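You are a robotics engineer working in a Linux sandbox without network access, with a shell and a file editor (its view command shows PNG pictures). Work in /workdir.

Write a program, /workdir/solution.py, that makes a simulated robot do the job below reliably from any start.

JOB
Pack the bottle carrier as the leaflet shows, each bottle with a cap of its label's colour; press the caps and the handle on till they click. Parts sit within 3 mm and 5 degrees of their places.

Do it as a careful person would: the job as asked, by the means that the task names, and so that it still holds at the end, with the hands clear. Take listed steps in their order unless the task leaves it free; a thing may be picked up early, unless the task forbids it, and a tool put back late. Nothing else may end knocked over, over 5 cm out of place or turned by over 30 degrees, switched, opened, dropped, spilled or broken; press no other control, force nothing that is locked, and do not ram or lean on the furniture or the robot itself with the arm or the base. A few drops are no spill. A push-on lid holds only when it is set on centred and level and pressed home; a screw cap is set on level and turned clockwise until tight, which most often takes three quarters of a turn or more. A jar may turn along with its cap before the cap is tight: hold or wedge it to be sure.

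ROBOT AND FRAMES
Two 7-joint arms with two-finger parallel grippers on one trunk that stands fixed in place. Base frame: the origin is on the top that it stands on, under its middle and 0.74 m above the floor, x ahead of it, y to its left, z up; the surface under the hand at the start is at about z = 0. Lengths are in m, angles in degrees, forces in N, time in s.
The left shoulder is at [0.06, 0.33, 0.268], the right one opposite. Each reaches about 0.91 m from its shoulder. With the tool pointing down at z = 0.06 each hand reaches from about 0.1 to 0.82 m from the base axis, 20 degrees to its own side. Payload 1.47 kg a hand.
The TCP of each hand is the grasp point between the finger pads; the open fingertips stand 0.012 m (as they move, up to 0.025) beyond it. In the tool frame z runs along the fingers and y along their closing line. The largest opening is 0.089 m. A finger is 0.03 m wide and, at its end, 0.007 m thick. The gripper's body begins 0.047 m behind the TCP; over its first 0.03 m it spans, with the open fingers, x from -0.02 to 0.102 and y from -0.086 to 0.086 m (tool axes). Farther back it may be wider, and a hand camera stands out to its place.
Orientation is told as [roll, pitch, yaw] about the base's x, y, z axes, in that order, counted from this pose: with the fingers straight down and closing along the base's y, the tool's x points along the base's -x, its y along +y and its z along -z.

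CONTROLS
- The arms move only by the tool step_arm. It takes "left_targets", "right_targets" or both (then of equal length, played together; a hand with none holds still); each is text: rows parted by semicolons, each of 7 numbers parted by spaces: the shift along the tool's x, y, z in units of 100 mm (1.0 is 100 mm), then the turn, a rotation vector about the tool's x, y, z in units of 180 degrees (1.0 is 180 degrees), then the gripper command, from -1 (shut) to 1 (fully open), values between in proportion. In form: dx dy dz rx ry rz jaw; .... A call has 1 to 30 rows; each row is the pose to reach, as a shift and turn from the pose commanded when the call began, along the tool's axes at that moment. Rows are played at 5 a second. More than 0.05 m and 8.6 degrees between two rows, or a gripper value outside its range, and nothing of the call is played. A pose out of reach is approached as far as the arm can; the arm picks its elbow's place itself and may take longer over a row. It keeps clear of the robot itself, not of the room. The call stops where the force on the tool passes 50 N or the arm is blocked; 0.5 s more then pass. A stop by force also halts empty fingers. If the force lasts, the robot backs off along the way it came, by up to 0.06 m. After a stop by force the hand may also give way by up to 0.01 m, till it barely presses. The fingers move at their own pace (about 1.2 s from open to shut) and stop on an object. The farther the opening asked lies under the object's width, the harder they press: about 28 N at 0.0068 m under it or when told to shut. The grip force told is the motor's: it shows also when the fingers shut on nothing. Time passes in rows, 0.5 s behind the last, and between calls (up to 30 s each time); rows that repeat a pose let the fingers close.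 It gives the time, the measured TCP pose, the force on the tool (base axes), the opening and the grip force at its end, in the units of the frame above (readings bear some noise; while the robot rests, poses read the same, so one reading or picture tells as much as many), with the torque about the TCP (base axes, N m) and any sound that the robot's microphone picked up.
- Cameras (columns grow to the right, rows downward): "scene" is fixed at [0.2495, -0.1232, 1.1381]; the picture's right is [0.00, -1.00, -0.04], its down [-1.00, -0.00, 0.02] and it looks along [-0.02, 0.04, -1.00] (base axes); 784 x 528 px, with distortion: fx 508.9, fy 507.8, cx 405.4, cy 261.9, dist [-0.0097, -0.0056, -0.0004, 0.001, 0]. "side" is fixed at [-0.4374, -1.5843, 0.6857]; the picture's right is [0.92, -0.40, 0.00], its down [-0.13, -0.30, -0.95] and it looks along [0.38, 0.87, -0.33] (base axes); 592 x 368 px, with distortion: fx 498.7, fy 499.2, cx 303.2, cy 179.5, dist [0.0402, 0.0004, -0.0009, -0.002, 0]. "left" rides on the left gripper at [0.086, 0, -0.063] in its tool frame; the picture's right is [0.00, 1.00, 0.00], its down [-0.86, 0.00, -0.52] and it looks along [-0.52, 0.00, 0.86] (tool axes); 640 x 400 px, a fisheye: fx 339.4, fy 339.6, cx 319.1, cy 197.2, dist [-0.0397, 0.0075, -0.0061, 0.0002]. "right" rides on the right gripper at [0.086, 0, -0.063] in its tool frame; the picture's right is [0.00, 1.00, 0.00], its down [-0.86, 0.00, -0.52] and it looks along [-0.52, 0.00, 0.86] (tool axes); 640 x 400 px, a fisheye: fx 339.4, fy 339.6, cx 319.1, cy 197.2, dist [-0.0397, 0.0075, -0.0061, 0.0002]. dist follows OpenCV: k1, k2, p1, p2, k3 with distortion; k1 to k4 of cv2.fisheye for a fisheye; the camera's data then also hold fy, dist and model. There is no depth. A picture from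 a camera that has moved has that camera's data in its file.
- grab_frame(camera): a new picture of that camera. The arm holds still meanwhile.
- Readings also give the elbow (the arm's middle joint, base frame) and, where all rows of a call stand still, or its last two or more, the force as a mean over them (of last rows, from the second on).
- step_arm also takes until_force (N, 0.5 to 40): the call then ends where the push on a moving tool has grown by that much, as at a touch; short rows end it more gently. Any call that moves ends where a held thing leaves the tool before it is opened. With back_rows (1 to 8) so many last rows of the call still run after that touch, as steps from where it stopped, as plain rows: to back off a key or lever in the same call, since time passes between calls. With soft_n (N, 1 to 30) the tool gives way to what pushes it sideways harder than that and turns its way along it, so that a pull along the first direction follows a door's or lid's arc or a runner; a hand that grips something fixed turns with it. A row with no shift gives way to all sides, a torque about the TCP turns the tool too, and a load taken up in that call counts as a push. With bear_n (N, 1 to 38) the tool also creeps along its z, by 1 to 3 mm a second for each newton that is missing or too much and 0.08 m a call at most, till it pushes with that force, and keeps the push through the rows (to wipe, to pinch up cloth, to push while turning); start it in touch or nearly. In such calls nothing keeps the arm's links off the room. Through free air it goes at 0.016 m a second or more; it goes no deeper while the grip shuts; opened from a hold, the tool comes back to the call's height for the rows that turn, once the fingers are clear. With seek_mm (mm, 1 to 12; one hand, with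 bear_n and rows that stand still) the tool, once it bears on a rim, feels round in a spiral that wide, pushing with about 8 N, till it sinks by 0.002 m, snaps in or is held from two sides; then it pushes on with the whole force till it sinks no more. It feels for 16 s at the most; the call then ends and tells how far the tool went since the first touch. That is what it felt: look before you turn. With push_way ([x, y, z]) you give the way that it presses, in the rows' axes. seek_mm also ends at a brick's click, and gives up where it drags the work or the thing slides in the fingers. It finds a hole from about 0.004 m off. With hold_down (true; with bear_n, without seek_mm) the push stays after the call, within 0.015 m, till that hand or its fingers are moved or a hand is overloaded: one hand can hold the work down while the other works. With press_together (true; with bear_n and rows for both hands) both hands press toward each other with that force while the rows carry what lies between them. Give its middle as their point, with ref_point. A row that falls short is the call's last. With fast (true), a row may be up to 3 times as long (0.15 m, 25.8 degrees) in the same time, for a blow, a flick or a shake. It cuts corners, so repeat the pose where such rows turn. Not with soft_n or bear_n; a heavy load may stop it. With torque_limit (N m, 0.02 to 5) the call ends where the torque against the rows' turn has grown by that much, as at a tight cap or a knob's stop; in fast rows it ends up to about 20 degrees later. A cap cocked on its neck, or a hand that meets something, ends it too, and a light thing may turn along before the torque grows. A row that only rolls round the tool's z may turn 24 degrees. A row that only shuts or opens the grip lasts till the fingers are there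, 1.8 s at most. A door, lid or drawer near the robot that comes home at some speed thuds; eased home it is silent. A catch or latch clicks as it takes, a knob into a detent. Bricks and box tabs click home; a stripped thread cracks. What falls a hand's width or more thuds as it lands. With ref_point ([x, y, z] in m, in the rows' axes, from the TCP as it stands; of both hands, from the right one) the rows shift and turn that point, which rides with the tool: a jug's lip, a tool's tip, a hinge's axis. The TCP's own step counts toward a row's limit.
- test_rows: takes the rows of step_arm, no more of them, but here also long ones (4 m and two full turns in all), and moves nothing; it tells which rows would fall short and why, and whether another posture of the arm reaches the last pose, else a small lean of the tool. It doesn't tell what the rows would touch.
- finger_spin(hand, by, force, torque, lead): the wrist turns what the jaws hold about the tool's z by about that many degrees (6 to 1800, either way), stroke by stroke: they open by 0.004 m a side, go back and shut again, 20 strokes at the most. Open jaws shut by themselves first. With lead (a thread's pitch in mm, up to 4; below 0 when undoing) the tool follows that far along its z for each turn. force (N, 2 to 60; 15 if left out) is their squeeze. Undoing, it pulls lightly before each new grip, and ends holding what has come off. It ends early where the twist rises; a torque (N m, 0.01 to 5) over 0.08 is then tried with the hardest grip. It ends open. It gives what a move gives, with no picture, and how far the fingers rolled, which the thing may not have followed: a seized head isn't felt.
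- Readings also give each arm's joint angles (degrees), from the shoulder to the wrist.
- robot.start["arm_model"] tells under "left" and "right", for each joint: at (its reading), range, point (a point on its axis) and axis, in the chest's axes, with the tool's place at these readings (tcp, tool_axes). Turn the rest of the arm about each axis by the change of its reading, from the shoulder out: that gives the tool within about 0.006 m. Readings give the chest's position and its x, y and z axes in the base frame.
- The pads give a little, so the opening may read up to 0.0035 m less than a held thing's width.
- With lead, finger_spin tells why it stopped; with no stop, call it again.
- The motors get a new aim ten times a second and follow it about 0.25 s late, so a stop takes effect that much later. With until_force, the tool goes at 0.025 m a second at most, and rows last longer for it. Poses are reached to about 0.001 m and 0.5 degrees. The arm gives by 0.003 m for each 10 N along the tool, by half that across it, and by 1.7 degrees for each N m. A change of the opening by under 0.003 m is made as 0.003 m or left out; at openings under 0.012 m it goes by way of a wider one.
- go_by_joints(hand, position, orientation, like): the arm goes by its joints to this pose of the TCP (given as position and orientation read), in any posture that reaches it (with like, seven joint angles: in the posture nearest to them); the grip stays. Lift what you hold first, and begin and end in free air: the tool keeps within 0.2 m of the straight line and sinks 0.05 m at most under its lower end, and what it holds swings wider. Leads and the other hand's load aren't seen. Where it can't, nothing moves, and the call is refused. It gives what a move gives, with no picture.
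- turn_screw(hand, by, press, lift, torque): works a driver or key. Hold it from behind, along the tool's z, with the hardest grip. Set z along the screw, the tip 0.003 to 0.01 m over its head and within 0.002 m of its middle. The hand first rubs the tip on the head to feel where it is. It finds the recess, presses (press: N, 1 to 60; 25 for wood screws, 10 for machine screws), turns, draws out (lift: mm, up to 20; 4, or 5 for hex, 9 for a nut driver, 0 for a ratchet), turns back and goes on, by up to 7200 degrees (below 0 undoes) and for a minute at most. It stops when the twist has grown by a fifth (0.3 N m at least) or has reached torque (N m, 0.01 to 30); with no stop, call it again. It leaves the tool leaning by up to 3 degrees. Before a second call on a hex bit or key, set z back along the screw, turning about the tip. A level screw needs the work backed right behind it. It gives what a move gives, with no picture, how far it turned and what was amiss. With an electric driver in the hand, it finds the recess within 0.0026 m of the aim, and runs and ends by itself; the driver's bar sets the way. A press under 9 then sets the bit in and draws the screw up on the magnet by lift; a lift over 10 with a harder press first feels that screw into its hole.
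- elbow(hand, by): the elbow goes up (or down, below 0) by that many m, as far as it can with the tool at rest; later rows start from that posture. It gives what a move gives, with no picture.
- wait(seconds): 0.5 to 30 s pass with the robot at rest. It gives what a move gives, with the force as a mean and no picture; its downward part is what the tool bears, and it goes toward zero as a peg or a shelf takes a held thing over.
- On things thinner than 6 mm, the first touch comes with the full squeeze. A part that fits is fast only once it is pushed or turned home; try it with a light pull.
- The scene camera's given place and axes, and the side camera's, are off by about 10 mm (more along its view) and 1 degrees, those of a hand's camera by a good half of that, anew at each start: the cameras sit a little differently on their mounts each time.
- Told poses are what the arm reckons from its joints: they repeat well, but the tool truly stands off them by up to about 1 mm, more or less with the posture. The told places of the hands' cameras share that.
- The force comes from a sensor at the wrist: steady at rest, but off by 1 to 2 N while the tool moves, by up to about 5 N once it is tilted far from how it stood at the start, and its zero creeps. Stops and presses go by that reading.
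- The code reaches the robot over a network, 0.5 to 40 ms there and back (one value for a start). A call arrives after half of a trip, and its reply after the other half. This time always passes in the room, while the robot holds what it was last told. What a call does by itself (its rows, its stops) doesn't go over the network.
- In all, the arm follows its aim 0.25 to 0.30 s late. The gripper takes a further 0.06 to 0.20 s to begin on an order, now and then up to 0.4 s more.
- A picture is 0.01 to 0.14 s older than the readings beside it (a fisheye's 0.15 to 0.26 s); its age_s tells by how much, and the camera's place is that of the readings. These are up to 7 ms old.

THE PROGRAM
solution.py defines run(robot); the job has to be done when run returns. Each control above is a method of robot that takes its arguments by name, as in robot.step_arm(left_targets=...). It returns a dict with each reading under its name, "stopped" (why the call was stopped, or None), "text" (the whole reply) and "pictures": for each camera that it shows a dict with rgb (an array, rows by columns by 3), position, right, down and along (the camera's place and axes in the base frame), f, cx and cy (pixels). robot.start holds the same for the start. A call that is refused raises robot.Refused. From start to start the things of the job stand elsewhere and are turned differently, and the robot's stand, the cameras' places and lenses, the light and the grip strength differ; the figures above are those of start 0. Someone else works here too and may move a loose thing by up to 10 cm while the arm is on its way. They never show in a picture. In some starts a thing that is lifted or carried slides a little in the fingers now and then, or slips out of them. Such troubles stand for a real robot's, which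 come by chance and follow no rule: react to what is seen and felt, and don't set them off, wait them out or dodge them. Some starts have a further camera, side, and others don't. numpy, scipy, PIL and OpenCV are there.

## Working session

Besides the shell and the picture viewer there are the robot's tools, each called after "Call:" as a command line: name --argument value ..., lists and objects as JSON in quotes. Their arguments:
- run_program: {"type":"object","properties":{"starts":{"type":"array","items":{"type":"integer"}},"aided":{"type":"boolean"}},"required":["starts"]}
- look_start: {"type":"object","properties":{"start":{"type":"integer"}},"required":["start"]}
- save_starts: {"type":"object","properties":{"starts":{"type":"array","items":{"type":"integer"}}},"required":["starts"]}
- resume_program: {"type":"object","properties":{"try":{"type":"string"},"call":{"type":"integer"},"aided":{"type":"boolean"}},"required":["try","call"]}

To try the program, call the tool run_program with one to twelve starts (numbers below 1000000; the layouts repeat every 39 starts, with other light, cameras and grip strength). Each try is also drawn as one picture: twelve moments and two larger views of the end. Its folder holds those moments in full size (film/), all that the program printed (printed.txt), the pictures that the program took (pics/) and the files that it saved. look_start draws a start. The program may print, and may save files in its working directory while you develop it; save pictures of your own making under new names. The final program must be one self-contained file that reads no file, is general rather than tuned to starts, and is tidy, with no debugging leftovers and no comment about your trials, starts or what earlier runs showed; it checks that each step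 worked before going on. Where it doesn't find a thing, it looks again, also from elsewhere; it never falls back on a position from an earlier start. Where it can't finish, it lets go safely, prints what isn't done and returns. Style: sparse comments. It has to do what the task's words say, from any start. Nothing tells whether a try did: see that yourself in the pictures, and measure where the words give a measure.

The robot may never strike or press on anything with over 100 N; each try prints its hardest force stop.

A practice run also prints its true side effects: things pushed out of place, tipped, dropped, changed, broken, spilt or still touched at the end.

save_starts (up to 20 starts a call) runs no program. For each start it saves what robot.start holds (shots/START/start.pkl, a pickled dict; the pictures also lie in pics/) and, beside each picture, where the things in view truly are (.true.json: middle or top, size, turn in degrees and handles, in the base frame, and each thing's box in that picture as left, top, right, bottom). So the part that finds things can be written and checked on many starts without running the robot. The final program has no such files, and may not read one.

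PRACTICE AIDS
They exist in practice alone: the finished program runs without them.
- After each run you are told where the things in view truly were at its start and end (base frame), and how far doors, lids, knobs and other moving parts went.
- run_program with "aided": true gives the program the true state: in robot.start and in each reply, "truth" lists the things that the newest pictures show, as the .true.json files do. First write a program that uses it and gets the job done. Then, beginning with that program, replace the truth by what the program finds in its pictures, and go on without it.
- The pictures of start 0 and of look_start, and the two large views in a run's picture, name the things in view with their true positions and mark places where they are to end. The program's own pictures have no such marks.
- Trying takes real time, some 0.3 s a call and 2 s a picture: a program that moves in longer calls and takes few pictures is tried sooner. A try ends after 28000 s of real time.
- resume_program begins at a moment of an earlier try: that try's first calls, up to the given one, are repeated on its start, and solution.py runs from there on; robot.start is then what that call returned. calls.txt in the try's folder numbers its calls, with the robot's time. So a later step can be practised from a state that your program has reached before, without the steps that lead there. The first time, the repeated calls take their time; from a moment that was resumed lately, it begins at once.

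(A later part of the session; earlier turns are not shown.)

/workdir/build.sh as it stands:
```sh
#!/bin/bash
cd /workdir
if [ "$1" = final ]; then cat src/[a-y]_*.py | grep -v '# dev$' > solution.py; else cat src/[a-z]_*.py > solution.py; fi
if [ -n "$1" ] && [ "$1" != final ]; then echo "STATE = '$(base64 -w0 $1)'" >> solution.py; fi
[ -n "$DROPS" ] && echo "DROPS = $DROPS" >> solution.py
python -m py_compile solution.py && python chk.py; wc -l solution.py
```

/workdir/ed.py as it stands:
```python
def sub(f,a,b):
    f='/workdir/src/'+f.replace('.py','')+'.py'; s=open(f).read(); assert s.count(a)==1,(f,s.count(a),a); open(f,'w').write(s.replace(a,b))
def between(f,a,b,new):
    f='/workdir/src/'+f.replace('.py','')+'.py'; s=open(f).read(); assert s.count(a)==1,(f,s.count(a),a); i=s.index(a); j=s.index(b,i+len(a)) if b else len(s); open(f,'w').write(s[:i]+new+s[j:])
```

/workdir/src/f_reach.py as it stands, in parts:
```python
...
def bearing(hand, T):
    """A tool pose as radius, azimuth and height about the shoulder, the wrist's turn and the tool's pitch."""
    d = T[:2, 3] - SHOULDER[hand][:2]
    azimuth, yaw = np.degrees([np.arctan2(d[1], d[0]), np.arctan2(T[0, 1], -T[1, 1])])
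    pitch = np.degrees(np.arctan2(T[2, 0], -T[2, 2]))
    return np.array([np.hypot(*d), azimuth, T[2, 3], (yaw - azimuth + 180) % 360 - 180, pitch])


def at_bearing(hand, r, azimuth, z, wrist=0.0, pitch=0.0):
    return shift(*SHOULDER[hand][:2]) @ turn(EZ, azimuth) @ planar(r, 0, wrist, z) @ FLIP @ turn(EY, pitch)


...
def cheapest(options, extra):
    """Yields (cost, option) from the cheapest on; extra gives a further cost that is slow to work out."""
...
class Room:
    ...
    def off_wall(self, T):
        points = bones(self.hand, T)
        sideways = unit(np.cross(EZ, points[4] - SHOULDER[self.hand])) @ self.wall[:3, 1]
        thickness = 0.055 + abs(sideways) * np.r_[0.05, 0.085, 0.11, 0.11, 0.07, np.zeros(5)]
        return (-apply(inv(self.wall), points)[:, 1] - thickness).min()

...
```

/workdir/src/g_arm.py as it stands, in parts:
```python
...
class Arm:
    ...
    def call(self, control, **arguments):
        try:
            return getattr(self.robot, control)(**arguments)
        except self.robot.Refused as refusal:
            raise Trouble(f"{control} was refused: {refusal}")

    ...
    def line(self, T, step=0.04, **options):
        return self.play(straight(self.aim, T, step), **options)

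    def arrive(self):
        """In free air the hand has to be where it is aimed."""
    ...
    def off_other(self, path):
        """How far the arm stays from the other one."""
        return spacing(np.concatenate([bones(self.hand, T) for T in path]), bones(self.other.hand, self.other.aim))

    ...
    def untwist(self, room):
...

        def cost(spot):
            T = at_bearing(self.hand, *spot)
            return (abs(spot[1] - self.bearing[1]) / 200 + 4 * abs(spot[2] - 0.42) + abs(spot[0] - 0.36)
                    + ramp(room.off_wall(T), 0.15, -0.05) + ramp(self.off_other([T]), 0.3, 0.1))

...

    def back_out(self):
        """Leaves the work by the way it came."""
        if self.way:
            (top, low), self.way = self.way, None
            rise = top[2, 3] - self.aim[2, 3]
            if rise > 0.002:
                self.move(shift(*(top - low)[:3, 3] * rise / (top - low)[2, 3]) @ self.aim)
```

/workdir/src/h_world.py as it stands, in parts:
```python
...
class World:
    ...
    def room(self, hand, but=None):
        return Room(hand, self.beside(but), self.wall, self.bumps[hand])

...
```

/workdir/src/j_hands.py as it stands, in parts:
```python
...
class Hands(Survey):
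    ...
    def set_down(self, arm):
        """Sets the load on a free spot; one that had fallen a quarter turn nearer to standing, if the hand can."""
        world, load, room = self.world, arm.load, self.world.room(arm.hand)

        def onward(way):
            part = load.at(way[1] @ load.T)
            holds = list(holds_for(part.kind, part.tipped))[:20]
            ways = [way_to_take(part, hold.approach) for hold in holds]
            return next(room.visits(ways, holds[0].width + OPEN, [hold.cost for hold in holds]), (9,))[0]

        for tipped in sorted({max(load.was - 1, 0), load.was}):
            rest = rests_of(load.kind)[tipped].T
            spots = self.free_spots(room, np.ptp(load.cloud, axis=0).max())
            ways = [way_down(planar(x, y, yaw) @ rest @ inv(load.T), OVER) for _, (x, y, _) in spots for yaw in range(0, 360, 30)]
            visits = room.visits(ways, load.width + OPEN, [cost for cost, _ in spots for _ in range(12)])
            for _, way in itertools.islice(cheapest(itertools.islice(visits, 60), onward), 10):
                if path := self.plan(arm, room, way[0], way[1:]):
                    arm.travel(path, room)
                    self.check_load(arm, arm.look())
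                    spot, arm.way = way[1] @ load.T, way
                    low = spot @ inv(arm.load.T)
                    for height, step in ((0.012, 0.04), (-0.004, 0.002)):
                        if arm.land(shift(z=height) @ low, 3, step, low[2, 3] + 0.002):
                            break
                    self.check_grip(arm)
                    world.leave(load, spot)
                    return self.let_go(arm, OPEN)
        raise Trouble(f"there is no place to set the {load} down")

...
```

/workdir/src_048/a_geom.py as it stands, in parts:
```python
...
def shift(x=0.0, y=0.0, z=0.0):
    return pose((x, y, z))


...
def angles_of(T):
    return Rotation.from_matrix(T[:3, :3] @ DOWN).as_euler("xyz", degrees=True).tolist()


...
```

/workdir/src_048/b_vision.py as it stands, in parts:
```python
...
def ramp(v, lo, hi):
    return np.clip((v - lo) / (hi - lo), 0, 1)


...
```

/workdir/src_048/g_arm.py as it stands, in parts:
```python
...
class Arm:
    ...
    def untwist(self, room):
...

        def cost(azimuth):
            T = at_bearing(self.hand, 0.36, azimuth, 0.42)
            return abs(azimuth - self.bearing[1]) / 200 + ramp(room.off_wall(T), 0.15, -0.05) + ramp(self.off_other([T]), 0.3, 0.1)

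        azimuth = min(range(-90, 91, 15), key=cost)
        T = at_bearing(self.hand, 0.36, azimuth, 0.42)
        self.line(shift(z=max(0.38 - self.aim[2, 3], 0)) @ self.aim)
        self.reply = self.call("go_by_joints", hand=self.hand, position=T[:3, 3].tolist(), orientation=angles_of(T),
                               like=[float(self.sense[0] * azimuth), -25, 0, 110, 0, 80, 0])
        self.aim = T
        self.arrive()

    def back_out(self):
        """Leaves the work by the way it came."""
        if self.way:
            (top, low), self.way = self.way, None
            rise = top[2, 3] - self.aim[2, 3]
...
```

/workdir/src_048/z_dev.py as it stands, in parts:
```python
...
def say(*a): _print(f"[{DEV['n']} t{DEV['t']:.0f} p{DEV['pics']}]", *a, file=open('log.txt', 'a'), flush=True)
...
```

Call:
resume_program --try "048_start68" --call 671

```text
start 68: the program ran to its end; ended at 1042 s after 12 calls; force stops 0; side effects: bc must1 cap is still touched; picture: runs/051_start68/film.png
truly, at the start (base frame, m): wooden bottle carrier middle [0.291, -0.041, 0.089], turned -90.0 degrees; long divider middle [0.398, -0.298, 0.038], turned -69.0 degrees; short divider middle [0.324, -0.327, 0.038], turned -69.0 degrees; short divider middle [0.361, -0.312, 0.038], turned -69.0 degrees; oil bottle middle [0.116, -0.05, 0.063], turned 139.0 degrees; oil bottle middle [0.136, 0.228, 0.063], turned -128.0 degrees; vinegar bottle middle [0.344, 0.392, 0.063], turned 35.0 degrees; vinegar bottle middle [0.193, 0.121, 0.063], turned -94.0 degrees; must bottle middle [0.217, 0.26, 0.063], turned 27.0 degrees; must bottle middle [0.327, 0.104, 0.063], turned -174.0 degrees; green bottle cap middle [0.453, -0.406, 0.014], turned 114.0 degrees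; green bottle cap middle [0.305, -0.225, 0.014], turned -85.0 degrees; red bottle cap middle [0.167, -0.273, 0.014], turned -69.0 degrees; red bottle cap middle [0.213, -0.334, 0.014], turned 176.0 degrees; blue bottle cap middle [0.42, -0.027, 0.014], turned -59.0 degrees; blue bottle cap middle [0.24, -0.409, 0.014], turned 178.0 degrees
truly, at the end (base frame, m): wooden bottle carrier middle [0.293, -0.04, 0.089], turned -90.0 degrees; long divider middle [0.293, -0.04, 0.038], turned 90.0 degrees; short divider middle [0.294, -0.016, 0.038], turned 0.0 degrees; short divider middle [0.293, -0.065, 0.038], turned 0.0 degrees; oil bottle middle [0.269, 0.008, 0.071], turned 125.0 degrees; oil bottle middle [0.318, 0.008, 0.071], turned -143.0 degrees; vinegar bottle middle [0.318, -0.04, 0.071], turned -28.0 degrees; vinegar bottle middle [0.268, -0.041, 0.071], turned -139.0 degrees; must bottle middle [0.319, -0.089, 0.071], turned -47.0 degrees; must bottle middle [0.27, -0.09, 0.071], turned 82.0 degrees; green bottle cap middle [0.318, 0.008, 0.124], turned -155.0 degrees; green bottle cap middle [0.269, 0.008, 0.124], turned -100.0 degrees; red bottle cap middle [0.318, -0.04, 0.124], turned -39.0 degrees; red bottle cap middle [0.268, -0.041, 0.124], turned -168.0 degrees; blue bottle cap middle [0.27, -0.09, 0.124], turned -14.0 degrees; blue bottle cap middle [0.49, -0.448, 0.359], turned 126.0 degrees
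same no  it found no way there; nothing moved
pitch60 no  it found no way there; nothing moved
pitch30 no  it found no way there; nothing moved
elbow [ -65.9  -37.6   34.9  128.4 -139.6  -25.8  156.9]
std no  it found no way there; nothing moved
pitched [-124.7  -34.1   74.5   89.9 -139.2  -75.   161.3]
std no  it found no way there; nothing moved
```

```bash
cd /workdir && cat > e.py <<'E'
from ed import *
between('g_arm','        def cost(spot):','    def back_out','''        def cost(azimuth):
            T = at_bearing(self.hand, 0.36, azimuth, 0.42)
            return abs(azimuth - self.bearing[1]) / 200 + ramp(room.off_wall(T), 0.15, -0.05) + ramp(self.off_other([T]), 0.3, 0.1)

        self.line(shift(z=max(0.38 - self.aim[2, 3], 0)) @ self.aim)
        for azimuth in sorted(range(-90, 91, 15), key=cost)[:3]:
            T, like = at_bearing(self.hand, 0.36, azimuth, 0.42), [float(self.sense[0] * azimuth), -25, 0, 110, 0, 80, 0]
            try:
                self.reply = self.call("go_by_joints", hand=self.hand, position=T[:3, 3].tolist(), orientation=angles_of(T), like=like)
            except Trouble:  # with a load there may be no way; the arm then works on as it is
                say("refused", azimuth)  # dev
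                continue
            self.aim = T
            return self.arrive()

''')
sub('j_hands','itertools.islice(cheapest(itertools.islice(visits, 60), onward), 10)','itertools.islice(cheapest(itertools.islice(visits, 60), onward), 40)')
E
python e.py; ./build.sh | tail -1; OMP_NUM_THREADS=1 timeout 500 python mock.py 12 33 10 29
```

```text
2301 solution.py
12 ok rows 2716 wall 0.084 apart 0.19 44s l30 l-10 l-20 l0 l0 l-10 l-20 l0 l0 l-10 l-20 l-10 l0 l-10 l0 l0
33 ok rows 2810 wall -0.007 apart 0.19 47s l30 l-20 l0 l-20 l-30 l-10 l-20 l0 l-10 l-20 l-30 l-10 l-20 l0 l-10 l30
10 ok rows 2932 wall 0.014 apart 0.17 61s l30 l30* r-0 l30* r-0 r0 r-10 r0 r10 r0 r10 r0 l20 l10 r20 r10 r10 r10
29 ok rows 2579 wall 0.063 apart 0.26 46s r30 r0 r0 r0 l-10 l0 l0 l0 l0 l0 r0 r-20 r-30 r0 r-10 l0
```

Call:
run_program --starts '[90,166,69,70,71,73,74,75,76,77,78,79]'

```text
start 90: the program ran to its end; ended at 1072 s after 688 calls; force stops 0; side effects: none; picture: runs/052_start90/film.png
truly, at the start (base frame, m): wooden bottle carrier middle [0.207, 0.293, 0.089], turned -110.0 degrees; long divider middle [0.359, 0.013, 0.038], turned -65.0 degrees; short divider middle [0.287, -0.021, 0.038], turned -65.0 degrees; short divider middle [0.323, -0.004, 0.038], turned -65.0 degrees; oil bottle middle [0.3, 0.461, 0.063], turned -178.0 degrees; oil bottle middle [0.218, 0.73, 0.063], turned -29.0 degrees; vinegar bottle middle [0.241, 0.563, 0.063], turned 174.0 degrees; vinegar bottle middle [0.093, 0.452, 0.063], turned -31.0 degrees; must bottle middle [0.13, 0.575, 0.063], turned -150.0 degrees; must bottle middle [0.37, 0.243, 0.063], turned 132.0 degrees; green bottle cap middle [0.415, 0.157, 0.014], turned 59.0 degrees; green bottle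 cap middle [0.071, 0.065, 0.014], turned -48.0 degrees; red bottle cap middle [0.148, 0.139, 0.014], turned 147.0 degrees; red bottle cap middle [0.301, 0.12, 0.014], turned -157.0 degrees; blue bottle cap middle [0.434, -0.132, 0.014], turned -144.0 degrees; blue bottle cap middle [0.43, 0.02, 0.014], turned -55.0 degrees
truly, at the end (base frame, m): wooden bottle carrier middle [0.21, 0.292, 0.089], turned -110.0 degrees; long divider middle [0.21, 0.292, 0.038], turned -110.0 degrees; short divider middle [0.219, 0.315, 0.038], turned -20.0 degrees; short divider middle [0.202, 0.269, 0.038], turned -20.0 degrees; oil bottle middle [0.204, 0.346, 0.071], turned -169.0 degrees; oil bottle middle [0.25, 0.329, 0.071], turned -168.0 degrees; vinegar bottle middle [0.189, 0.3, 0.071], turned 106.0 degrees; vinegar bottle middle [0.234, 0.283, 0.071], turned -96.0 degrees; must bottle middle [0.171, 0.253, 0.071], turned 39.0 degrees; must bottle middle [0.217, 0.238, 0.071], turned 172.0 degrees; green bottle cap middle [0.204, 0.346, 0.124], turned 114.0 degrees; green bottle cap middle [0.25, 0.329, 0.124], turned -127.0 degrees; red bottle cap middle [0.234, 0.283, 0.124], turned -172.0 degrees; red bottle cap middle [0.189, 0.3, 0.124], turned -132.0 degrees; blue bottle cap middle [0.217, 0.238, 0.124], turned -81.0 degrees; blue bottle cap middle [0.171, 0.253, 0.124], turned -88.0 degrees
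look round: the left arm stopped in row 18 (left hand): the arm was blocked (arm near the robot's body); the commanded pose is now
handle: the handle did not go in
The carrier is packed.

start 166: the program ran to its end; ended at 1199 s after 712 calls; force stops 0; side effects: none; picture: runs/052_start166/film.png
truly, at the start (base frame, m): wooden bottle carrier middle [0.575, -0.057, 0.089], turned -75.0 degrees; long divider middle [0.756, 0.134, 0.038], turned -25.0 degrees; short divider middle [0.723, 0.061, 0.038], turned -25.0 degrees; short divider middle [0.74, 0.098, 0.038], turned -25.0 degrees; oil bottle middle [0.334, -0.205, 0.063], turned -29.0 degrees; oil bottle middle [0.27, 0.171, 0.063], turned -80.0 degrees; vinegar bottle middle [0.136, -0.01, 0.063], turned 97.0 degrees; vinegar bottle middle [0.528, -0.205, 0.063], turned -7.0 degrees; must bottle middle [0.453, 0.152, 0.063], turned 166.0 degrees; must bottle middle [0.432, 0.081, 0.063], turned 140.0 degrees; green bottle cap middle [0.842, 0.209, 0.014], turned 139.0 degrees; green bottle cap middle [0.415, 0.002, 0.014], turned 128.0 degrees; red bottle cap middle [0.699, 0.004, 0.014], turned 140.0 degrees; red bottle cap middle [0.792, -0.17, 0.014], turned -43.0 degrees; blue bottle cap middle [0.721, -0.059, 0.014], turned 112.0 degrees; blue bottle cap middle [0.73, -0.151, 0.014], turned 29.0 degrees
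truly, at the end (base frame, m): wooden bottle carrier middle [0.577, -0.056, 0.089], turned -74.0 degrees; long divider middle [0.577, -0.056, 0.038], turned -74.0 degrees; short divider middle [0.571, -0.033, 0.038], turned 16.0 degrees; short divider middle [0.584, -0.08, 0.038], turned 16.0 degrees; oil bottle middle [0.541, -0.015, 0.071], turned 16.0 degrees; oil bottle middle [0.588, -0.004, 0.071], turned -172.0 degrees; vinegar bottle middle [0.6, -0.049, 0.071], turned 37.0 degrees; vinegar bottle middle [0.554, -0.063, 0.071], turned 98.0 degrees; must bottle middle [0.613, -0.096, 0.071], turned 61.0 degrees; must bottle middle [0.567, -0.11, 0.071], turned 50.0 degrees; green bottle cap middle [0.588, -0.004, 0.124], turned 142.0 degrees; green bottle cap middle [0.541, -0.015, 0.124], turned 133.0 degrees; red bottle cap middle [0.554, -0.063, 0.124], turned 141.0 degrees; red bottle cap middle [0.6, -0.049, 0.124], turned -43.0 degrees; blue bottle cap middle [0.613, -0.096, 0.124], turned 158.0 degrees; blue bottle cap middle [0.567, -0.11, 0.124], turned -15.0 degrees
The carrier is packed.

start 69: the program ran to its end; ended at 968 s after 610 calls; force stops 0; side effects: none; picture: runs/052_start69/film.png
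truly, at the start (base frame, m): wooden bottle carrier middle [0.231, -0.035, 0.089], turned -54.0 degrees; long divider middle [0.481, -0.141, 0.038], turned -88.0 degrees; short divider middle [0.401, -0.144, 0.038], turned -88.0 degrees; short divider middle [0.441, -0.142, 0.038], turned -88.0 degrees; oil bottle middle [0.311, 0.149, 0.063], turned -139.0 degrees; oil bottle middle [0.461, 0.351, 0.063], turned 4.0 degrees; vinegar bottle middle [0.3, 0.484, 0.063], turned 169.0 degrees; vinegar bottle middle [0.136, 0.142, 0.063], turned -111.0 degrees; must bottle middle [0.19, 0.354, 0.063], turned 28.0 degrees; must bottle middle [0.407, 0.441, 0.063], turned 92.0 degrees; green bottle cap middle [0.33, -0.201, 0.014], turned 43.0 degrees; green bottle cap middle [0.501, -0.253, 0.014], turned 137.0 degrees; red bottle cap middle [0.258, -0.268, 0.014], turned 74.0 degrees; red bottle cap middle [0.056, -0.141, 0.014], turned 11.0 degrees; blue bottle cap middle [0.473, 0.052, 0.014], turned 144.0 degrees; blue bottle cap middle [0.396, -0.011, 0.014], turned -169.0 degrees
truly, at the end (base frame, m): wooden bottle carrier middle [0.232, -0.033, 0.089], turned -54.0 degrees; long divider middle [0.232, -0.034, 0.038], turned -54.0 degrees; short divider middle [0.218, -0.014, 0.038], turned -144.0 degrees; short divider middle [0.246, -0.053, 0.038], turned -144.0 degrees; oil bottle middle [0.183, -0.008, 0.071], turned -102.0 degrees; oil bottle middle [0.223, 0.02, 0.071], turned -35.0 degrees; vinegar bottle middle [0.212, -0.049, 0.071], turned 71.0 degrees; vinegar bottle middle [0.251, -0.02, 0.071], turned -105.0 degrees; must bottle middle [0.28, -0.058, 0.071], turned 79.0 degrees; must bottle middle [0.24, -0.088, 0.071], turned 39.0 degrees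; green bottle cap middle [0.183, -0.008, 0.124], turned 36.0 degrees; green bottle cap middle [0.223, 0.02, 0.124], turned 128.0 degrees; red bottle cap middle [0.212, -0.049, 0.124], turned 141.0 degrees; red bottle cap middle [0.251, -0.02, 0.124], turned -12.0 degrees; blue bottle cap middle [0.28, -0.058, 0.124], turned 166.0 degrees; blue bottle cap middle [0.24, -0.088, 0.124], turned -103.0 degrees
green cap: the green cap is not where it was
The carrier is packed.

start 70: the program ran to its end; ended at 1064 s after 646 calls; force stops 0; side effects: none; picture: runs/052_start70/film.png
truly, at the start (base frame, m): wooden bottle carrier middle [0.295, 0.1, 0.089], turned -90.0 degrees; long divider middle [0.349, -0.121, 0.038], turned -57.0 degrees; short divider middle [0.282, -0.165, 0.038], turned -57.0 degrees; short divider middle [0.316, -0.143, 0.038], turned -57.0 degrees; oil bottle middle [0.137, 0.195, 0.063], turned 89.0 degrees; oil bottle middle [0.374, 0.379, 0.063], turned -81.0 degrees; vinegar bottle middle [0.299, 0.413, 0.063], turned -125.0 degrees; vinegar bottle middle [0.188, 0.309, 0.063], turned -86.0 degrees; must bottle middle [0.14, 0.511, 0.063], turned -124.0 degrees; must bottle middle [0.139, 0.076, 0.063], turned 27.0 degrees; green bottle cap middle [0.451, -0.249, 0.014], turned -106.0 degrees; green bottle cap middle [0.061, -0.084, 0.014], turned 137.0 degrees; red bottle cap middle [0.203, -0.19, 0.014], turned -104.0 degrees; red bottle cap middle [0.108, -0.208, 0.014], turned -172.0 degrees; blue bottle cap middle [0.424, -0.015, 0.014], turned 153.0 degrees; blue bottle cap middle [0.268, -0.038, 0.014], turned -116.0 degrees
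truly, at the end (base frame, m): wooden bottle carrier middle [0.298, 0.1, 0.089], turned -90.0 degrees; long divider middle [0.298, 0.1, 0.038], turned -90.0 degrees; short divider middle [0.298, 0.124, 0.038], turned -180.0 degrees; short divider middle [0.298, 0.075, 0.038], turned -180.0 degrees; oil bottle middle [0.323, 0.149, 0.071], turned 101.0 degrees; oil bottle middle [0.273, 0.148, 0.071], turned 143.0 degrees; vinegar bottle middle [0.274, 0.1, 0.071], turned 115.0 degrees; vinegar bottle middle [0.322, 0.1, 0.071], turned -115.0 degrees; must bottle middle [0.323, 0.05, 0.071], turned 72.0 degrees; must bottle middle [0.274, 0.052, 0.071], turned 42.0 degrees; green bottle cap middle [0.273, 0.148, 0.124], turned -31.0 degrees; green bottle cap middle [0.323, 0.149, 0.124], turned 61.0 degrees; red bottle cap middle [0.274, 0.1, 0.124], turned -105.0 degrees; red bottle cap middle [0.322, 0.1, 0.124], turned 127.0 degrees; blue bottle cap middle [0.274, 0.052, 0.124], turned -177.0 degrees; blue bottle cap middle [0.323, 0.05, 0.124], turned 37.0 degrees
blue cap: the blue cap is not where it was
The carrier is packed.

start 71: the program ran to its end; ended at 969 s after 604 calls; force stops 0; side effects: none; picture: runs/052_start71/film.png
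truly, at the start (base frame, m): wooden bottle carrier middle [0.331, 0.065, 0.089], turned 6.0 degrees; long divider middle [0.353, -0.229, 0.038], turned -97.0 degrees; short divider middle [0.273, -0.218, 0.038], turned -97.0 degrees; short divider middle [0.313, -0.223, 0.038], turned -97.0 degrees; oil bottle middle [0.37, 0.479, 0.063], turned -122.0 degrees; oil bottle middle [0.258, 0.314, 0.063], turned -164.0 degrees; vinegar bottle middle [0.468, 0.285, 0.063], turned 101.0 degrees; vinegar bottle middle [0.453, 0.365, 0.063], turned 177.0 degrees; must bottle middle [0.089, 0.108, 0.063], turned 118.0 degrees; must bottle middle [0.33, 0.206, 0.063], turned -18.0 degrees; green bottle cap middle [0.087, -0.196, 0.014], turned -18.0 degrees; green bottle cap middle [0.189, 0.201, 0.014], turned 95.0 degrees; red bottle cap middle [0.306, -0.102, 0.014], turned 128.0 degrees; red bottle cap middle [0.12, -0.105, 0.014], turned 60.0 degrees; blue bottle cap middle [0.4, -0.157, 0.014], turned -166.0 degrees; blue bottle cap middle [0.358, -0.067, 0.014], turned -94.0 degrees
truly, at the end (base frame, m): wooden bottle carrier middle [0.331, 0.066, 0.089], turned 6.0 degrees; long divider middle [0.331, 0.066, 0.038], turned -174.0 degrees; short divider middle [0.355, 0.069, 0.038], turned 96.0 degrees; short divider middle [0.307, 0.063, 0.038], turned -84.0 degrees; oil bottle middle [0.377, 0.095, 0.071], turned -175.0 degrees; oil bottle middle [0.383, 0.047, 0.071], turned -142.0 degrees; vinegar bottle middle [0.334, 0.041, 0.071], turned 17.0 degrees; vinegar bottle middle [0.328, 0.09, 0.071], turned -162.0 degrees; must bottle middle [0.285, 0.036, 0.071], turned 170.0 degrees; must bottle middle [0.28, 0.084, 0.071], turned 47.0 degrees; green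 bottle cap middle [0.383, 0.047, 0.124], turned -42.0 degrees; green bottle cap middle [0.377, 0.095, 0.124], turned 86.0 degrees; red bottle cap middle [0.328, 0.09, 0.124], turned 133.0 degrees; red bottle cap middle [0.334, 0.041, 0.124], turned 36.0 degrees; blue bottle cap middle [0.28, 0.084, 0.124], turned -144.0 degrees; blue bottle cap middle [0.285, 0.036, 0.124], turned -108.0 degrees
The carrier is packed.

start 73: the program ran to its end; ended at 1196 s after 779 calls; force stops 0; side effects: none; picture: runs/052_start73/film.png
truly, at the start (base frame, m): wooden bottle carrier middle [0.267, -0.024, 0.089], turned 84.0 degrees; long divider middle [0.402, -0.191, 0.038], turned -60.0 degrees; short divider middle [0.333, -0.231, 0.038], turned -60.0 degrees; short divider middle [0.368, -0.211, 0.038], turned -60.0 degrees; oil bottle middle [0.413, 0.305, 0.063], turned 69.0 degrees; oil bottle middle [0.376, 0.054, 0.063], turned 121.0 degrees; vinegar bottle middle [0.315, 0.284, 0.063], turned 162.0 degrees; vinegar bottle middle [0.159, -0.021, 0.063], turned 72.0 degrees; must bottle middle [0.195, 0.251, 0.063], turned 51.0 degrees; must bottle middle [0.115, 0.049, 0.063], turned -177.0 degrees; green bottle cap middle [0.169, -0.256, 0.014], turned 25.0 degrees; green bottle cap middle [0.3, -0.387, 0.014], turned 170.0 degrees; red bottle cap middle [0.147, -0.112, 0.014], turned -26.0 degrees; red bottle cap middle [0.211, -0.359, 0.014], turned -124.0 degrees; blue bottle cap middle [0.145, 0.153, 0.014], turned -8.0 degrees; blue bottle cap middle [0.397, -0.057, 0.014], turned -29.0 degrees
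truly, at the end (base frame, m): wooden bottle carrier middle [0.27, -0.022, 0.089], turned 84.0 degrees; long divider middle [0.27, -0.022, 0.038], turned 84.0 degrees; short divider middle [0.268, -0.046, 0.038], turned -6.0 degrees; short divider middle [0.273, 0.002, 0.038], turned -6.0 degrees; oil bottle middle [0.25, 0.028, 0.071], turned -58.0 degrees; oil bottle middle [0.299, 0.023, 0.071], turned 116.0 degrees; vinegar bottle middle [0.246, -0.019, 0.071], turned 66.0 degrees; vinegar bottle middle [0.295, -0.024, 0.071], turned 80.0 degrees; must bottle middle [0.29, -0.074, 0.071], turned 118.0 degrees; must bottle middle [0.24, -0.068, 0.071], turned -168.0 degrees; green bottle cap middle [0.299, 0.023, 0.124], turned -57.0 degrees; green bottle cap middle [0.25, 0.028, 0.124], turned -107.0 degrees; red bottle cap middle [0.246, -0.019, 0.124], turned -63.0 degrees; red bottle cap middle [0.295, -0.024, 0.124], turned -43.0 degrees; blue bottle cap middle [0.29, -0.074, 0.124], turned 107.0 degrees; blue bottle cap middle [0.24, -0.068, 0.124], turned -51.0 degrees
long divider: the long divider turned in the fingers
long divider: the long divider turned in the fingers
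long divider: the long divider cannot be brought to its seat
The carrier is packed.

start 74: the program ran to its end; ended at 1055 s after 689 calls; force stops 0; side effects: none; picture: runs/052_start74/film.png
truly, at the start (base frame, m): wooden bottle carrier middle [0.243, 0.093, 0.089], turned -32.0 degrees; long divider middle [0.442, -0.108, 0.038], turned -79.0 degrees; short divider middle [0.364, -0.124, 0.038], turned -79.0 degrees; short divider middle [0.403, -0.116, 0.038], turned -79.0 degrees; oil bottle middle [0.402, 0.306, 0.063], turned 95.0 degrees; oil bottle middle [0.302, 0.307, 0.063], turned 69.0 degrees; vinegar bottle middle [0.197, 0.351, 0.063], turned 46.0 degrees; vinegar bottle middle [0.423, 0.111, 0.063], turned 73.0 degrees; must bottle middle [0.405, 0.467, 0.063], turned -30.0 degrees; must bottle middle [0.521, 0.483, 0.063], turned 109.0 degrees; green bottle cap middle [0.422, 0.038, 0.014], turned 104.0 degrees; green bottle cap middle [0.288, -0.036, 0.014], turned -142.0 degrees; red bottle cap middle [0.356, -0.222, 0.014], turned 122.0 degrees; red bottle cap middle [0.097, -0.059, 0.014], turned -37.0 degrees; blue bottle cap middle [0.098, -0.005, 0.014], turned -66.0 degrees; blue bottle cap middle [0.265, -0.152, 0.014], turned 65.0 degrees
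truly, at the end (base frame, m): wooden bottle carrier middle [0.243, 0.092, 0.089], turned -32.0 degrees; long divider middle [0.244, 0.092, 0.038], turned -32.0 degrees; short divider middle [0.223, 0.105, 0.038], turned -122.0 degrees; short divider middle [0.264, 0.079, 0.038], turned -122.0 degrees; oil bottle middle [0.189, 0.097, 0.071], turned 32.0 degrees; oil bottle middle [0.214, 0.139, 0.071], turned 51.0 degrees; vinegar bottle middle [0.258, 0.112, 0.071], turned 46.0 degrees; vinegar bottle middle [0.231, 0.071, 0.071], turned 52.0 degrees; must bottle middle [0.298, 0.086, 0.071], turned -122.0 degrees; must bottle middle [0.272, 0.046, 0.071], turned 92.0 degrees; green bottle cap middle [0.189, 0.097, 0.124], turned 101.0 degrees; green bottle cap middle [0.214, 0.139, 0.124], turned -101.0 degrees; red bottle cap middle [0.231, 0.071, 0.124], turned 135.0 degrees; red bottle cap middle [0.258, 0.112, 0.124], turned -55.0 degrees; blue bottle cap middle [0.298, 0.086, 0.124], turned -119.0 degrees; blue bottle cap middle [0.272, 0.046, 0.124], turned 78.0 degrees
red bottle: the left arm stopped in row 4 (left hand): the held thing left the tool; the commanded pose is now the measured one
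The red bottle fell
handle: the left arm stopped in row 6 (left hand): the held thing left the tool; the commanded pose is now the measured one
The handle fell
handle: the left arm stopped in row 5 (left hand): the held thing left the tool; the commanded pose is now the measured one
The handle fell
The carrier is packed.

start 75: the program ran to its end; ended at 1012 s after 644 calls; force stops 0; side effects: none; picture: runs/052_start75/film.png
truly, at the start (base frame, m): wooden bottle carrier middle [0.295, -0.1, 0.089], turned -90.0 degrees; long divider middle [0.358, -0.364, 0.038], turned -111.0 degrees; short divider middle [0.284, -0.336, 0.038], turned -111.0 degrees; short divider middle [0.321, -0.35, 0.038], turned -111.0 degrees; oil bottle middle [0.418, -0.193, 0.063], turned -160.0 degrees; oil bottle middle [0.397, -0.086, 0.063], turned 157.0 degrees; vinegar bottle middle [0.287, 0.047, 0.063], turned 154.0 degrees; vinegar bottle middle [0.187, 0.127, 0.063], turned -152.0 degrees; must bottle middle [0.154, 0.264, 0.063], turned -91.0 degrees; must bottle middle [0.338, 0.121, 0.063], turned 130.0 degrees; green bottle cap middle [0.169, -0.026, 0.014], turned -130.0 degrees; green bottle cap middle [0.312, -0.503, 0.014], turned 139.0 degrees; red bottle cap middle [0.252, -0.241, 0.014], turned 148.0 degrees; red bottle cap middle [0.196, -0.376, 0.014], turned 132.0 degrees; blue bottle cap middle [0.194, -0.107, 0.014], turned 22.0 degrees; blue bottle cap middle [0.129, -0.504, 0.014], turned -89.0 degrees
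truly, at the end (base frame, m): wooden bottle carrier middle [0.296, -0.098, 0.089], turned -90.0 degrees; long divider middle [0.295, -0.098, 0.038], turned -90.0 degrees; short divider middle [0.295, -0.123, 0.038], turned 180.0 degrees; short divider middle [0.295, -0.074, 0.038], turned 0.0 degrees; oil bottle middle [0.321, -0.049, 0.071], turned -72.0 degrees; oil bottle middle [0.272, -0.049, 0.071], turned -172.0 degrees; vinegar bottle middle [0.271, -0.099, 0.071], turned -176.0 degrees; vinegar bottle middle [0.32, -0.099, 0.071], turned -138.0 degrees; must bottle middle [0.32, -0.148, 0.071], turned -14.0 degrees; must bottle middle [0.271, -0.149, 0.071], turned 102.0 degrees; green bottle cap middle [0.321, -0.049, 0.124], turned -99.0 degrees; green bottle cap middle [0.272, -0.049, 0.124], turned -146.0 degrees; red bottle cap middle [0.32, -0.099, 0.124], turned -137.0 degrees; red bottle cap middle [0.271, -0.099, 0.124], turned 161.0 degrees; blue bottle cap middle [0.271, -0.149, 0.124], turned -53.0 degrees; blue bottle cap middle [0.32, -0.148, 0.124], turned 15.0 degrees
blue bottle: the left arm stopped in row 4 (left hand): the held thing left the tool; the commanded pose is now the measured one
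The blue bottle fell
The carrier is packed.

start 76: the program ran to its end; ended at 1092 s after 701 calls; force stops 0; side effects: none; picture: runs/052_start76/film.png
truly, at the start (base frame, m): wooden bottle carrier middle [0.271, 0.083, 0.089], turned 8.0 degrees; long divider middle [0.38, -0.073, 0.038], turned -106.0 degrees; short divider middle [0.303, -0.05, 0.038], turned -106.0 degrees; short divider middle [0.342, -0.061, 0.038], turned -106.0 degrees; oil bottle middle [0.345, 0.283, 0.063], turned 54.0 degrees; oil bottle middle [0.173, 0.371, 0.063], turned -88.0 degrees; vinegar bottle middle [0.289, 0.206, 0.063], turned -26.0 degrees; vinegar bottle middle [0.25, 0.283, 0.063], turned -82.0 degrees; must bottle middle [0.11, 0.436, 0.063], turned 21.0 degrees; must bottle middle [0.107, 0.212, 0.063], turned 55.0 degrees; green bottle cap middle [0.224, -0.049, 0.014], turned 14.0 degrees; green bottle cap middle [0.117, 0.029, 0.014], turned 59.0 degrees; red bottle cap middle [0.26, -0.242, 0.014], turned -73.0 degrees; red bottle cap middle [0.389, -0.192, 0.014], turned 118.0 degrees; blue bottle cap middle [0.559, -0.096, 0.014], turned 4.0 degrees; blue bottle cap middle [0.409, 0.081, 0.014], turned -160.0 degrees
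truly, at the end (base frame, m): wooden bottle carrier middle [0.273, 0.082, 0.089], turned 7.0 degrees; long divider middle [0.273, 0.082, 0.038], turned -173.0 degrees; short divider middle [0.297, 0.085, 0.038], turned -83.0 degrees; short divider middle [0.249, 0.079, 0.038], turned -83.0 degrees; oil bottle middle [0.319, 0.112, 0.071], turned 47.0 degrees; oil bottle middle [0.325, 0.063, 0.071], turned 128.0 degrees; vinegar bottle middle [0.27, 0.105, 0.071], turned 26.0 degrees; vinegar bottle middle [0.276, 0.057, 0.071], turned -150.0 degrees; must bottle middle [0.229, 0.052, 0.071], turned -47.0 degrees; must bottle middle [0.222, 0.099, 0.071], turned 150.0 degrees; green bottle cap middle [0.319, 0.112, 0.124], turned 22.0 degrees; green bottle cap middle [0.325, 0.063, 0.124], turned 67.0 degrees; red bottle cap middle [0.276, 0.057, 0.124], turned -21.0 degrees; red bottle cap middle [0.27, 0.105, 0.124], turned 140.0 degrees; blue bottle cap middle [0.222, 0.099, 0.124], turned -33.0 degrees; blue bottle cap middle [0.229, 0.052, 0.124], turned -122.0 degrees
short divider: the left arm stopped in row 5 (left hand): the held thing left the tool; the commanded pose is now the measured one
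The short divider fell
blue bottle: the left arm stopped in row 4 (left hand): the held thing left the tool; the commanded pose is now the measured one
The blue bottle fell
The carrier is packed.

start 77: the program ran to its end; ended at 1018 s after 652 calls; force stops 0; side effects: none; picture: runs/052_start77/film.png
truly, at the start (base frame, m): wooden bottle carrier middle [0.289, 0.281, 0.089], turned 9.0 degrees; long divider middle [0.471, 0.019, 0.038], turned -81.0 degrees; short divider middle [0.392, 0.007, 0.038], turned -81.0 degrees; short divider middle [0.431, 0.013, 0.038], turned -81.0 degrees; oil bottle middle [0.374, 0.404, 0.063], turned -158.0 degrees; oil bottle middle [0.072, 0.501, 0.063], turned -46.0 degrees; vinegar bottle middle [0.173, 0.529, 0.063], turned -159.0 degrees; vinegar bottle middle [0.438, 0.275, 0.063], turned -50.0 degrees; must bottle middle [0.542, 0.459, 0.063], turned 81.0 degrees; must bottle middle [0.45, 0.61, 0.063], turned 113.0 degrees; green bottle cap middle [0.14, -0.036, 0.014], turned -161.0 degrees; green bottle cap middle [0.261, 0.015, 0.014], turned -57.0 degrees; red bottle cap middle [0.473, 0.183, 0.014], turned 39.0 degrees; red bottle cap middle [0.102, 0.132, 0.014], turned 6.0 degrees; blue bottle cap middle [0.187, -0.047, 0.014], turned 69.0 degrees; blue bottle cap middle [0.273, 0.17, 0.014], turned -93.0 degrees
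truly, at the end (base frame, m): wooden bottle carrier middle [0.292, 0.281, 0.089], turned 9.0 degrees; long divider middle [0.292, 0.281, 0.038], turned 9.0 degrees; short divider middle [0.316, 0.285, 0.038], turned -81.0 degrees; short divider middle [0.268, 0.277, 0.038], turned -81.0 degrees; oil bottle middle [0.337, 0.313, 0.071], turned 168.0 degrees; oil bottle middle [0.344, 0.265, 0.071], turned -113.0 degrees; vinegar bottle middle [0.288, 0.304, 0.071], turned 166.0 degrees; vinegar bottle middle [0.296, 0.257, 0.071], turned -71.0 degrees; must bottle middle [0.247, 0.25, 0.071], turned 31.0 degrees; must bottle middle [0.241, 0.297, 0.071], turned 108.0 degrees; green bottle cap middle [0.344, 0.265, 0.124], turned -106.0 degrees; green bottle cap middle [0.337, 0.313, 0.124], turned 12.0 degrees; red bottle cap middle [0.288, 0.304, 0.124], turned 102.0 degrees; red bottle cap middle [0.296, 0.257, 0.124], turned 75.0 degrees; blue bottle cap middle [0.241, 0.297, 0.124], turned 124.0 degrees; blue bottle cap middle [0.247, 0.25, 0.124], turned -70.0 degrees
The carrier is packed.

start 78: the program ran to its end; ended at 1053 s after 680 calls; force stops 0; side effects: none; picture: runs/052_start78/film.png
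truly, at the start (base frame, m): wooden bottle carrier middle [0.333, -0.14, 0.089], turned 115.0 degrees; long divider middle [0.435, -0.385, 0.038], turned -90.0 degrees; short divider middle [0.355, -0.385, 0.038], turned -90.0 degrees; short divider middle [0.395, -0.385, 0.038], turned -90.0 degrees; oil bottle middle [0.118, -0.092, 0.063], turned -134.0 degrees; oil bottle middle [0.196, -0.065, 0.063], turned 6.0 degrees; vinegar bottle middle [0.063, 0.208, 0.063], turned -114.0 degrees; vinegar bottle middle [0.228, 0.316, 0.063], turned -30.0 degrees; must bottle middle [0.236, 0.08, 0.063], turned -143.0 degrees; must bottle middle [0.113, 0.086, 0.063], turned 110.0 degrees; green bottle cap middle [0.183, -0.474, 0.014], turned -101.0 degrees; green bottle cap middle [0.374, -0.472, 0.014], turned -118.0 degrees; red bottle cap middle [0.227, -0.407, 0.014], turned -15.0 degrees; red bottle cap middle [0.164, -0.373, 0.014], turned 82.0 degrees; blue bottle cap middle [0.174, -0.262, 0.014], turned 7.0 degrees; blue bottle cap middle [0.301, -0.447, 0.014], turned -113.0 degrees
truly, at the end (base frame, m): wooden bottle carrier middle [0.335, -0.136, 0.089], turned 116.0 degrees; long divider middle [0.334, -0.136, 0.038], turned 116.0 degrees; short divider middle [0.324, -0.114, 0.038], turned 26.0 degrees; short divider middle [0.345, -0.158, 0.038], turned 26.0 degrees; oil bottle middle [0.291, -0.103, 0.071], turned -123.0 degrees; oil bottle middle [0.334, -0.081, 0.071], turned -76.0 degrees; vinegar bottle middle [0.357, -0.126, 0.071], turned 2.0 degrees; vinegar bottle middle [0.312, -0.147, 0.071], turned -113.0 degrees; must bottle middle [0.378, -0.17, 0.071], turned -162.0 degrees; must bottle middle [0.335, -0.19, 0.071], turned 151.0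 degrees; green bottle cap middle [0.334, -0.081, 0.124], turned -64.0 degrees; green bottle cap middle [0.291, -0.103, 0.124], turned -32.0 degrees; red bottle cap middle [0.312, -0.147, 0.124], turned 41.0 degrees; red bottle cap middle [0.357, -0.125, 0.124], turned 125.0 degrees; blue bottle cap middle [0.378, -0.17, 0.124], turned 89.0 degrees; blue bottle cap middle [0.335, -0.19, 0.124], turned -101.0 degrees
green bottle: the right arm stopped in row 4 (right hand): the held thing left the tool; the commanded pose is now the measured on
The green bottle fell
The carrier is packed.

start 79: the program ran to its end; ended at 1061 s after 651 calls; force stops 0; side effects: none; picture: runs/052_start79/film.png
truly, at the start (base frame, m): wooden bottle carrier middle [0.203, -0.163, 0.089], turned -10.0 degrees; long divider middle [0.383, -0.329, 0.038], turned -63.0 degrees; short divider middle [0.312, -0.365, 0.038], turned -63.0 degrees; short divider middle [0.347, -0.347, 0.038], turned -63.0 degrees; oil bottle middle [0.413, 0.184, 0.063], turned 135.0 degrees; oil bottle middle [0.332, 0.41, 0.063], turned -76.0 degrees; vinegar bottle middle [0.164, -0.015, 0.063], turned 87.0 degrees; vinegar bottle middle [0.373, -0.032, 0.063], turned -90.0 degrees; must bottle middle [0.25, 0.173, 0.063], turned -23.0 degrees; must bottle middle [0.28, -0.015, 0.063], turned 148.0 degrees; green bottle cap middle [0.223, -0.306, 0.014], turned 161.0 degrees; green bottle cap middle [0.068, -0.197, 0.014], turned -44.0 degrees; red bottle cap middle [0.429, -0.1, 0.014], turned -66.0 degrees; red bottle cap middle [0.453, -0.206, 0.014], turned 56.0 degrees; blue bottle cap middle [0.414, -0.15, 0.014], turned -154.0 degrees; blue bottle cap middle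 [0.491, -0.31, 0.014], turned 44.0 degrees
truly, at the end (base frame, m): wooden bottle carrier middle [0.203, -0.161, 0.089], turned -9.0 degrees; long divider middle [0.203, -0.161, 0.038], turned 171.0 degrees; short divider middle [0.179, -0.157, 0.038], turned 81.0 degrees; short divider middle [0.227, -0.165, 0.038], turned 81.0 degrees; oil bottle middle [0.152, -0.176, 0.071], turned -129.0 degrees; oil bottle middle [0.158, -0.129, 0.071], turned 4.0 degrees; vinegar bottle middle [0.208, -0.137, 0.071], turned 93.0 degrees; vinegar bottle middle [0.199, -0.185, 0.071], turned -160.0 degrees; must bottle middle [0.256, -0.145, 0.071], turned -30.0 degrees; must bottle middle [0.247, -0.193, 0.071], turned 109.0 degrees; green bottle cap middle [0.152, -0.177, 0.124], turned 137.0 degrees; green bottle cap middle [0.158, -0.129, 0.124], turned -58.0 degrees; red bottle cap middle [0.208, -0.137, 0.124], turned -76.0 degrees; red bottle cap middle [0.199, -0.185, 0.124], turned 59.0 degrees; blue bottle cap middle [0.256, -0.145, 0.124], turned 178.0 degrees; blue bottle cap middle [0.247, -0.193, 0.124], turned 79.0 degrees
The carrier is packed.
```

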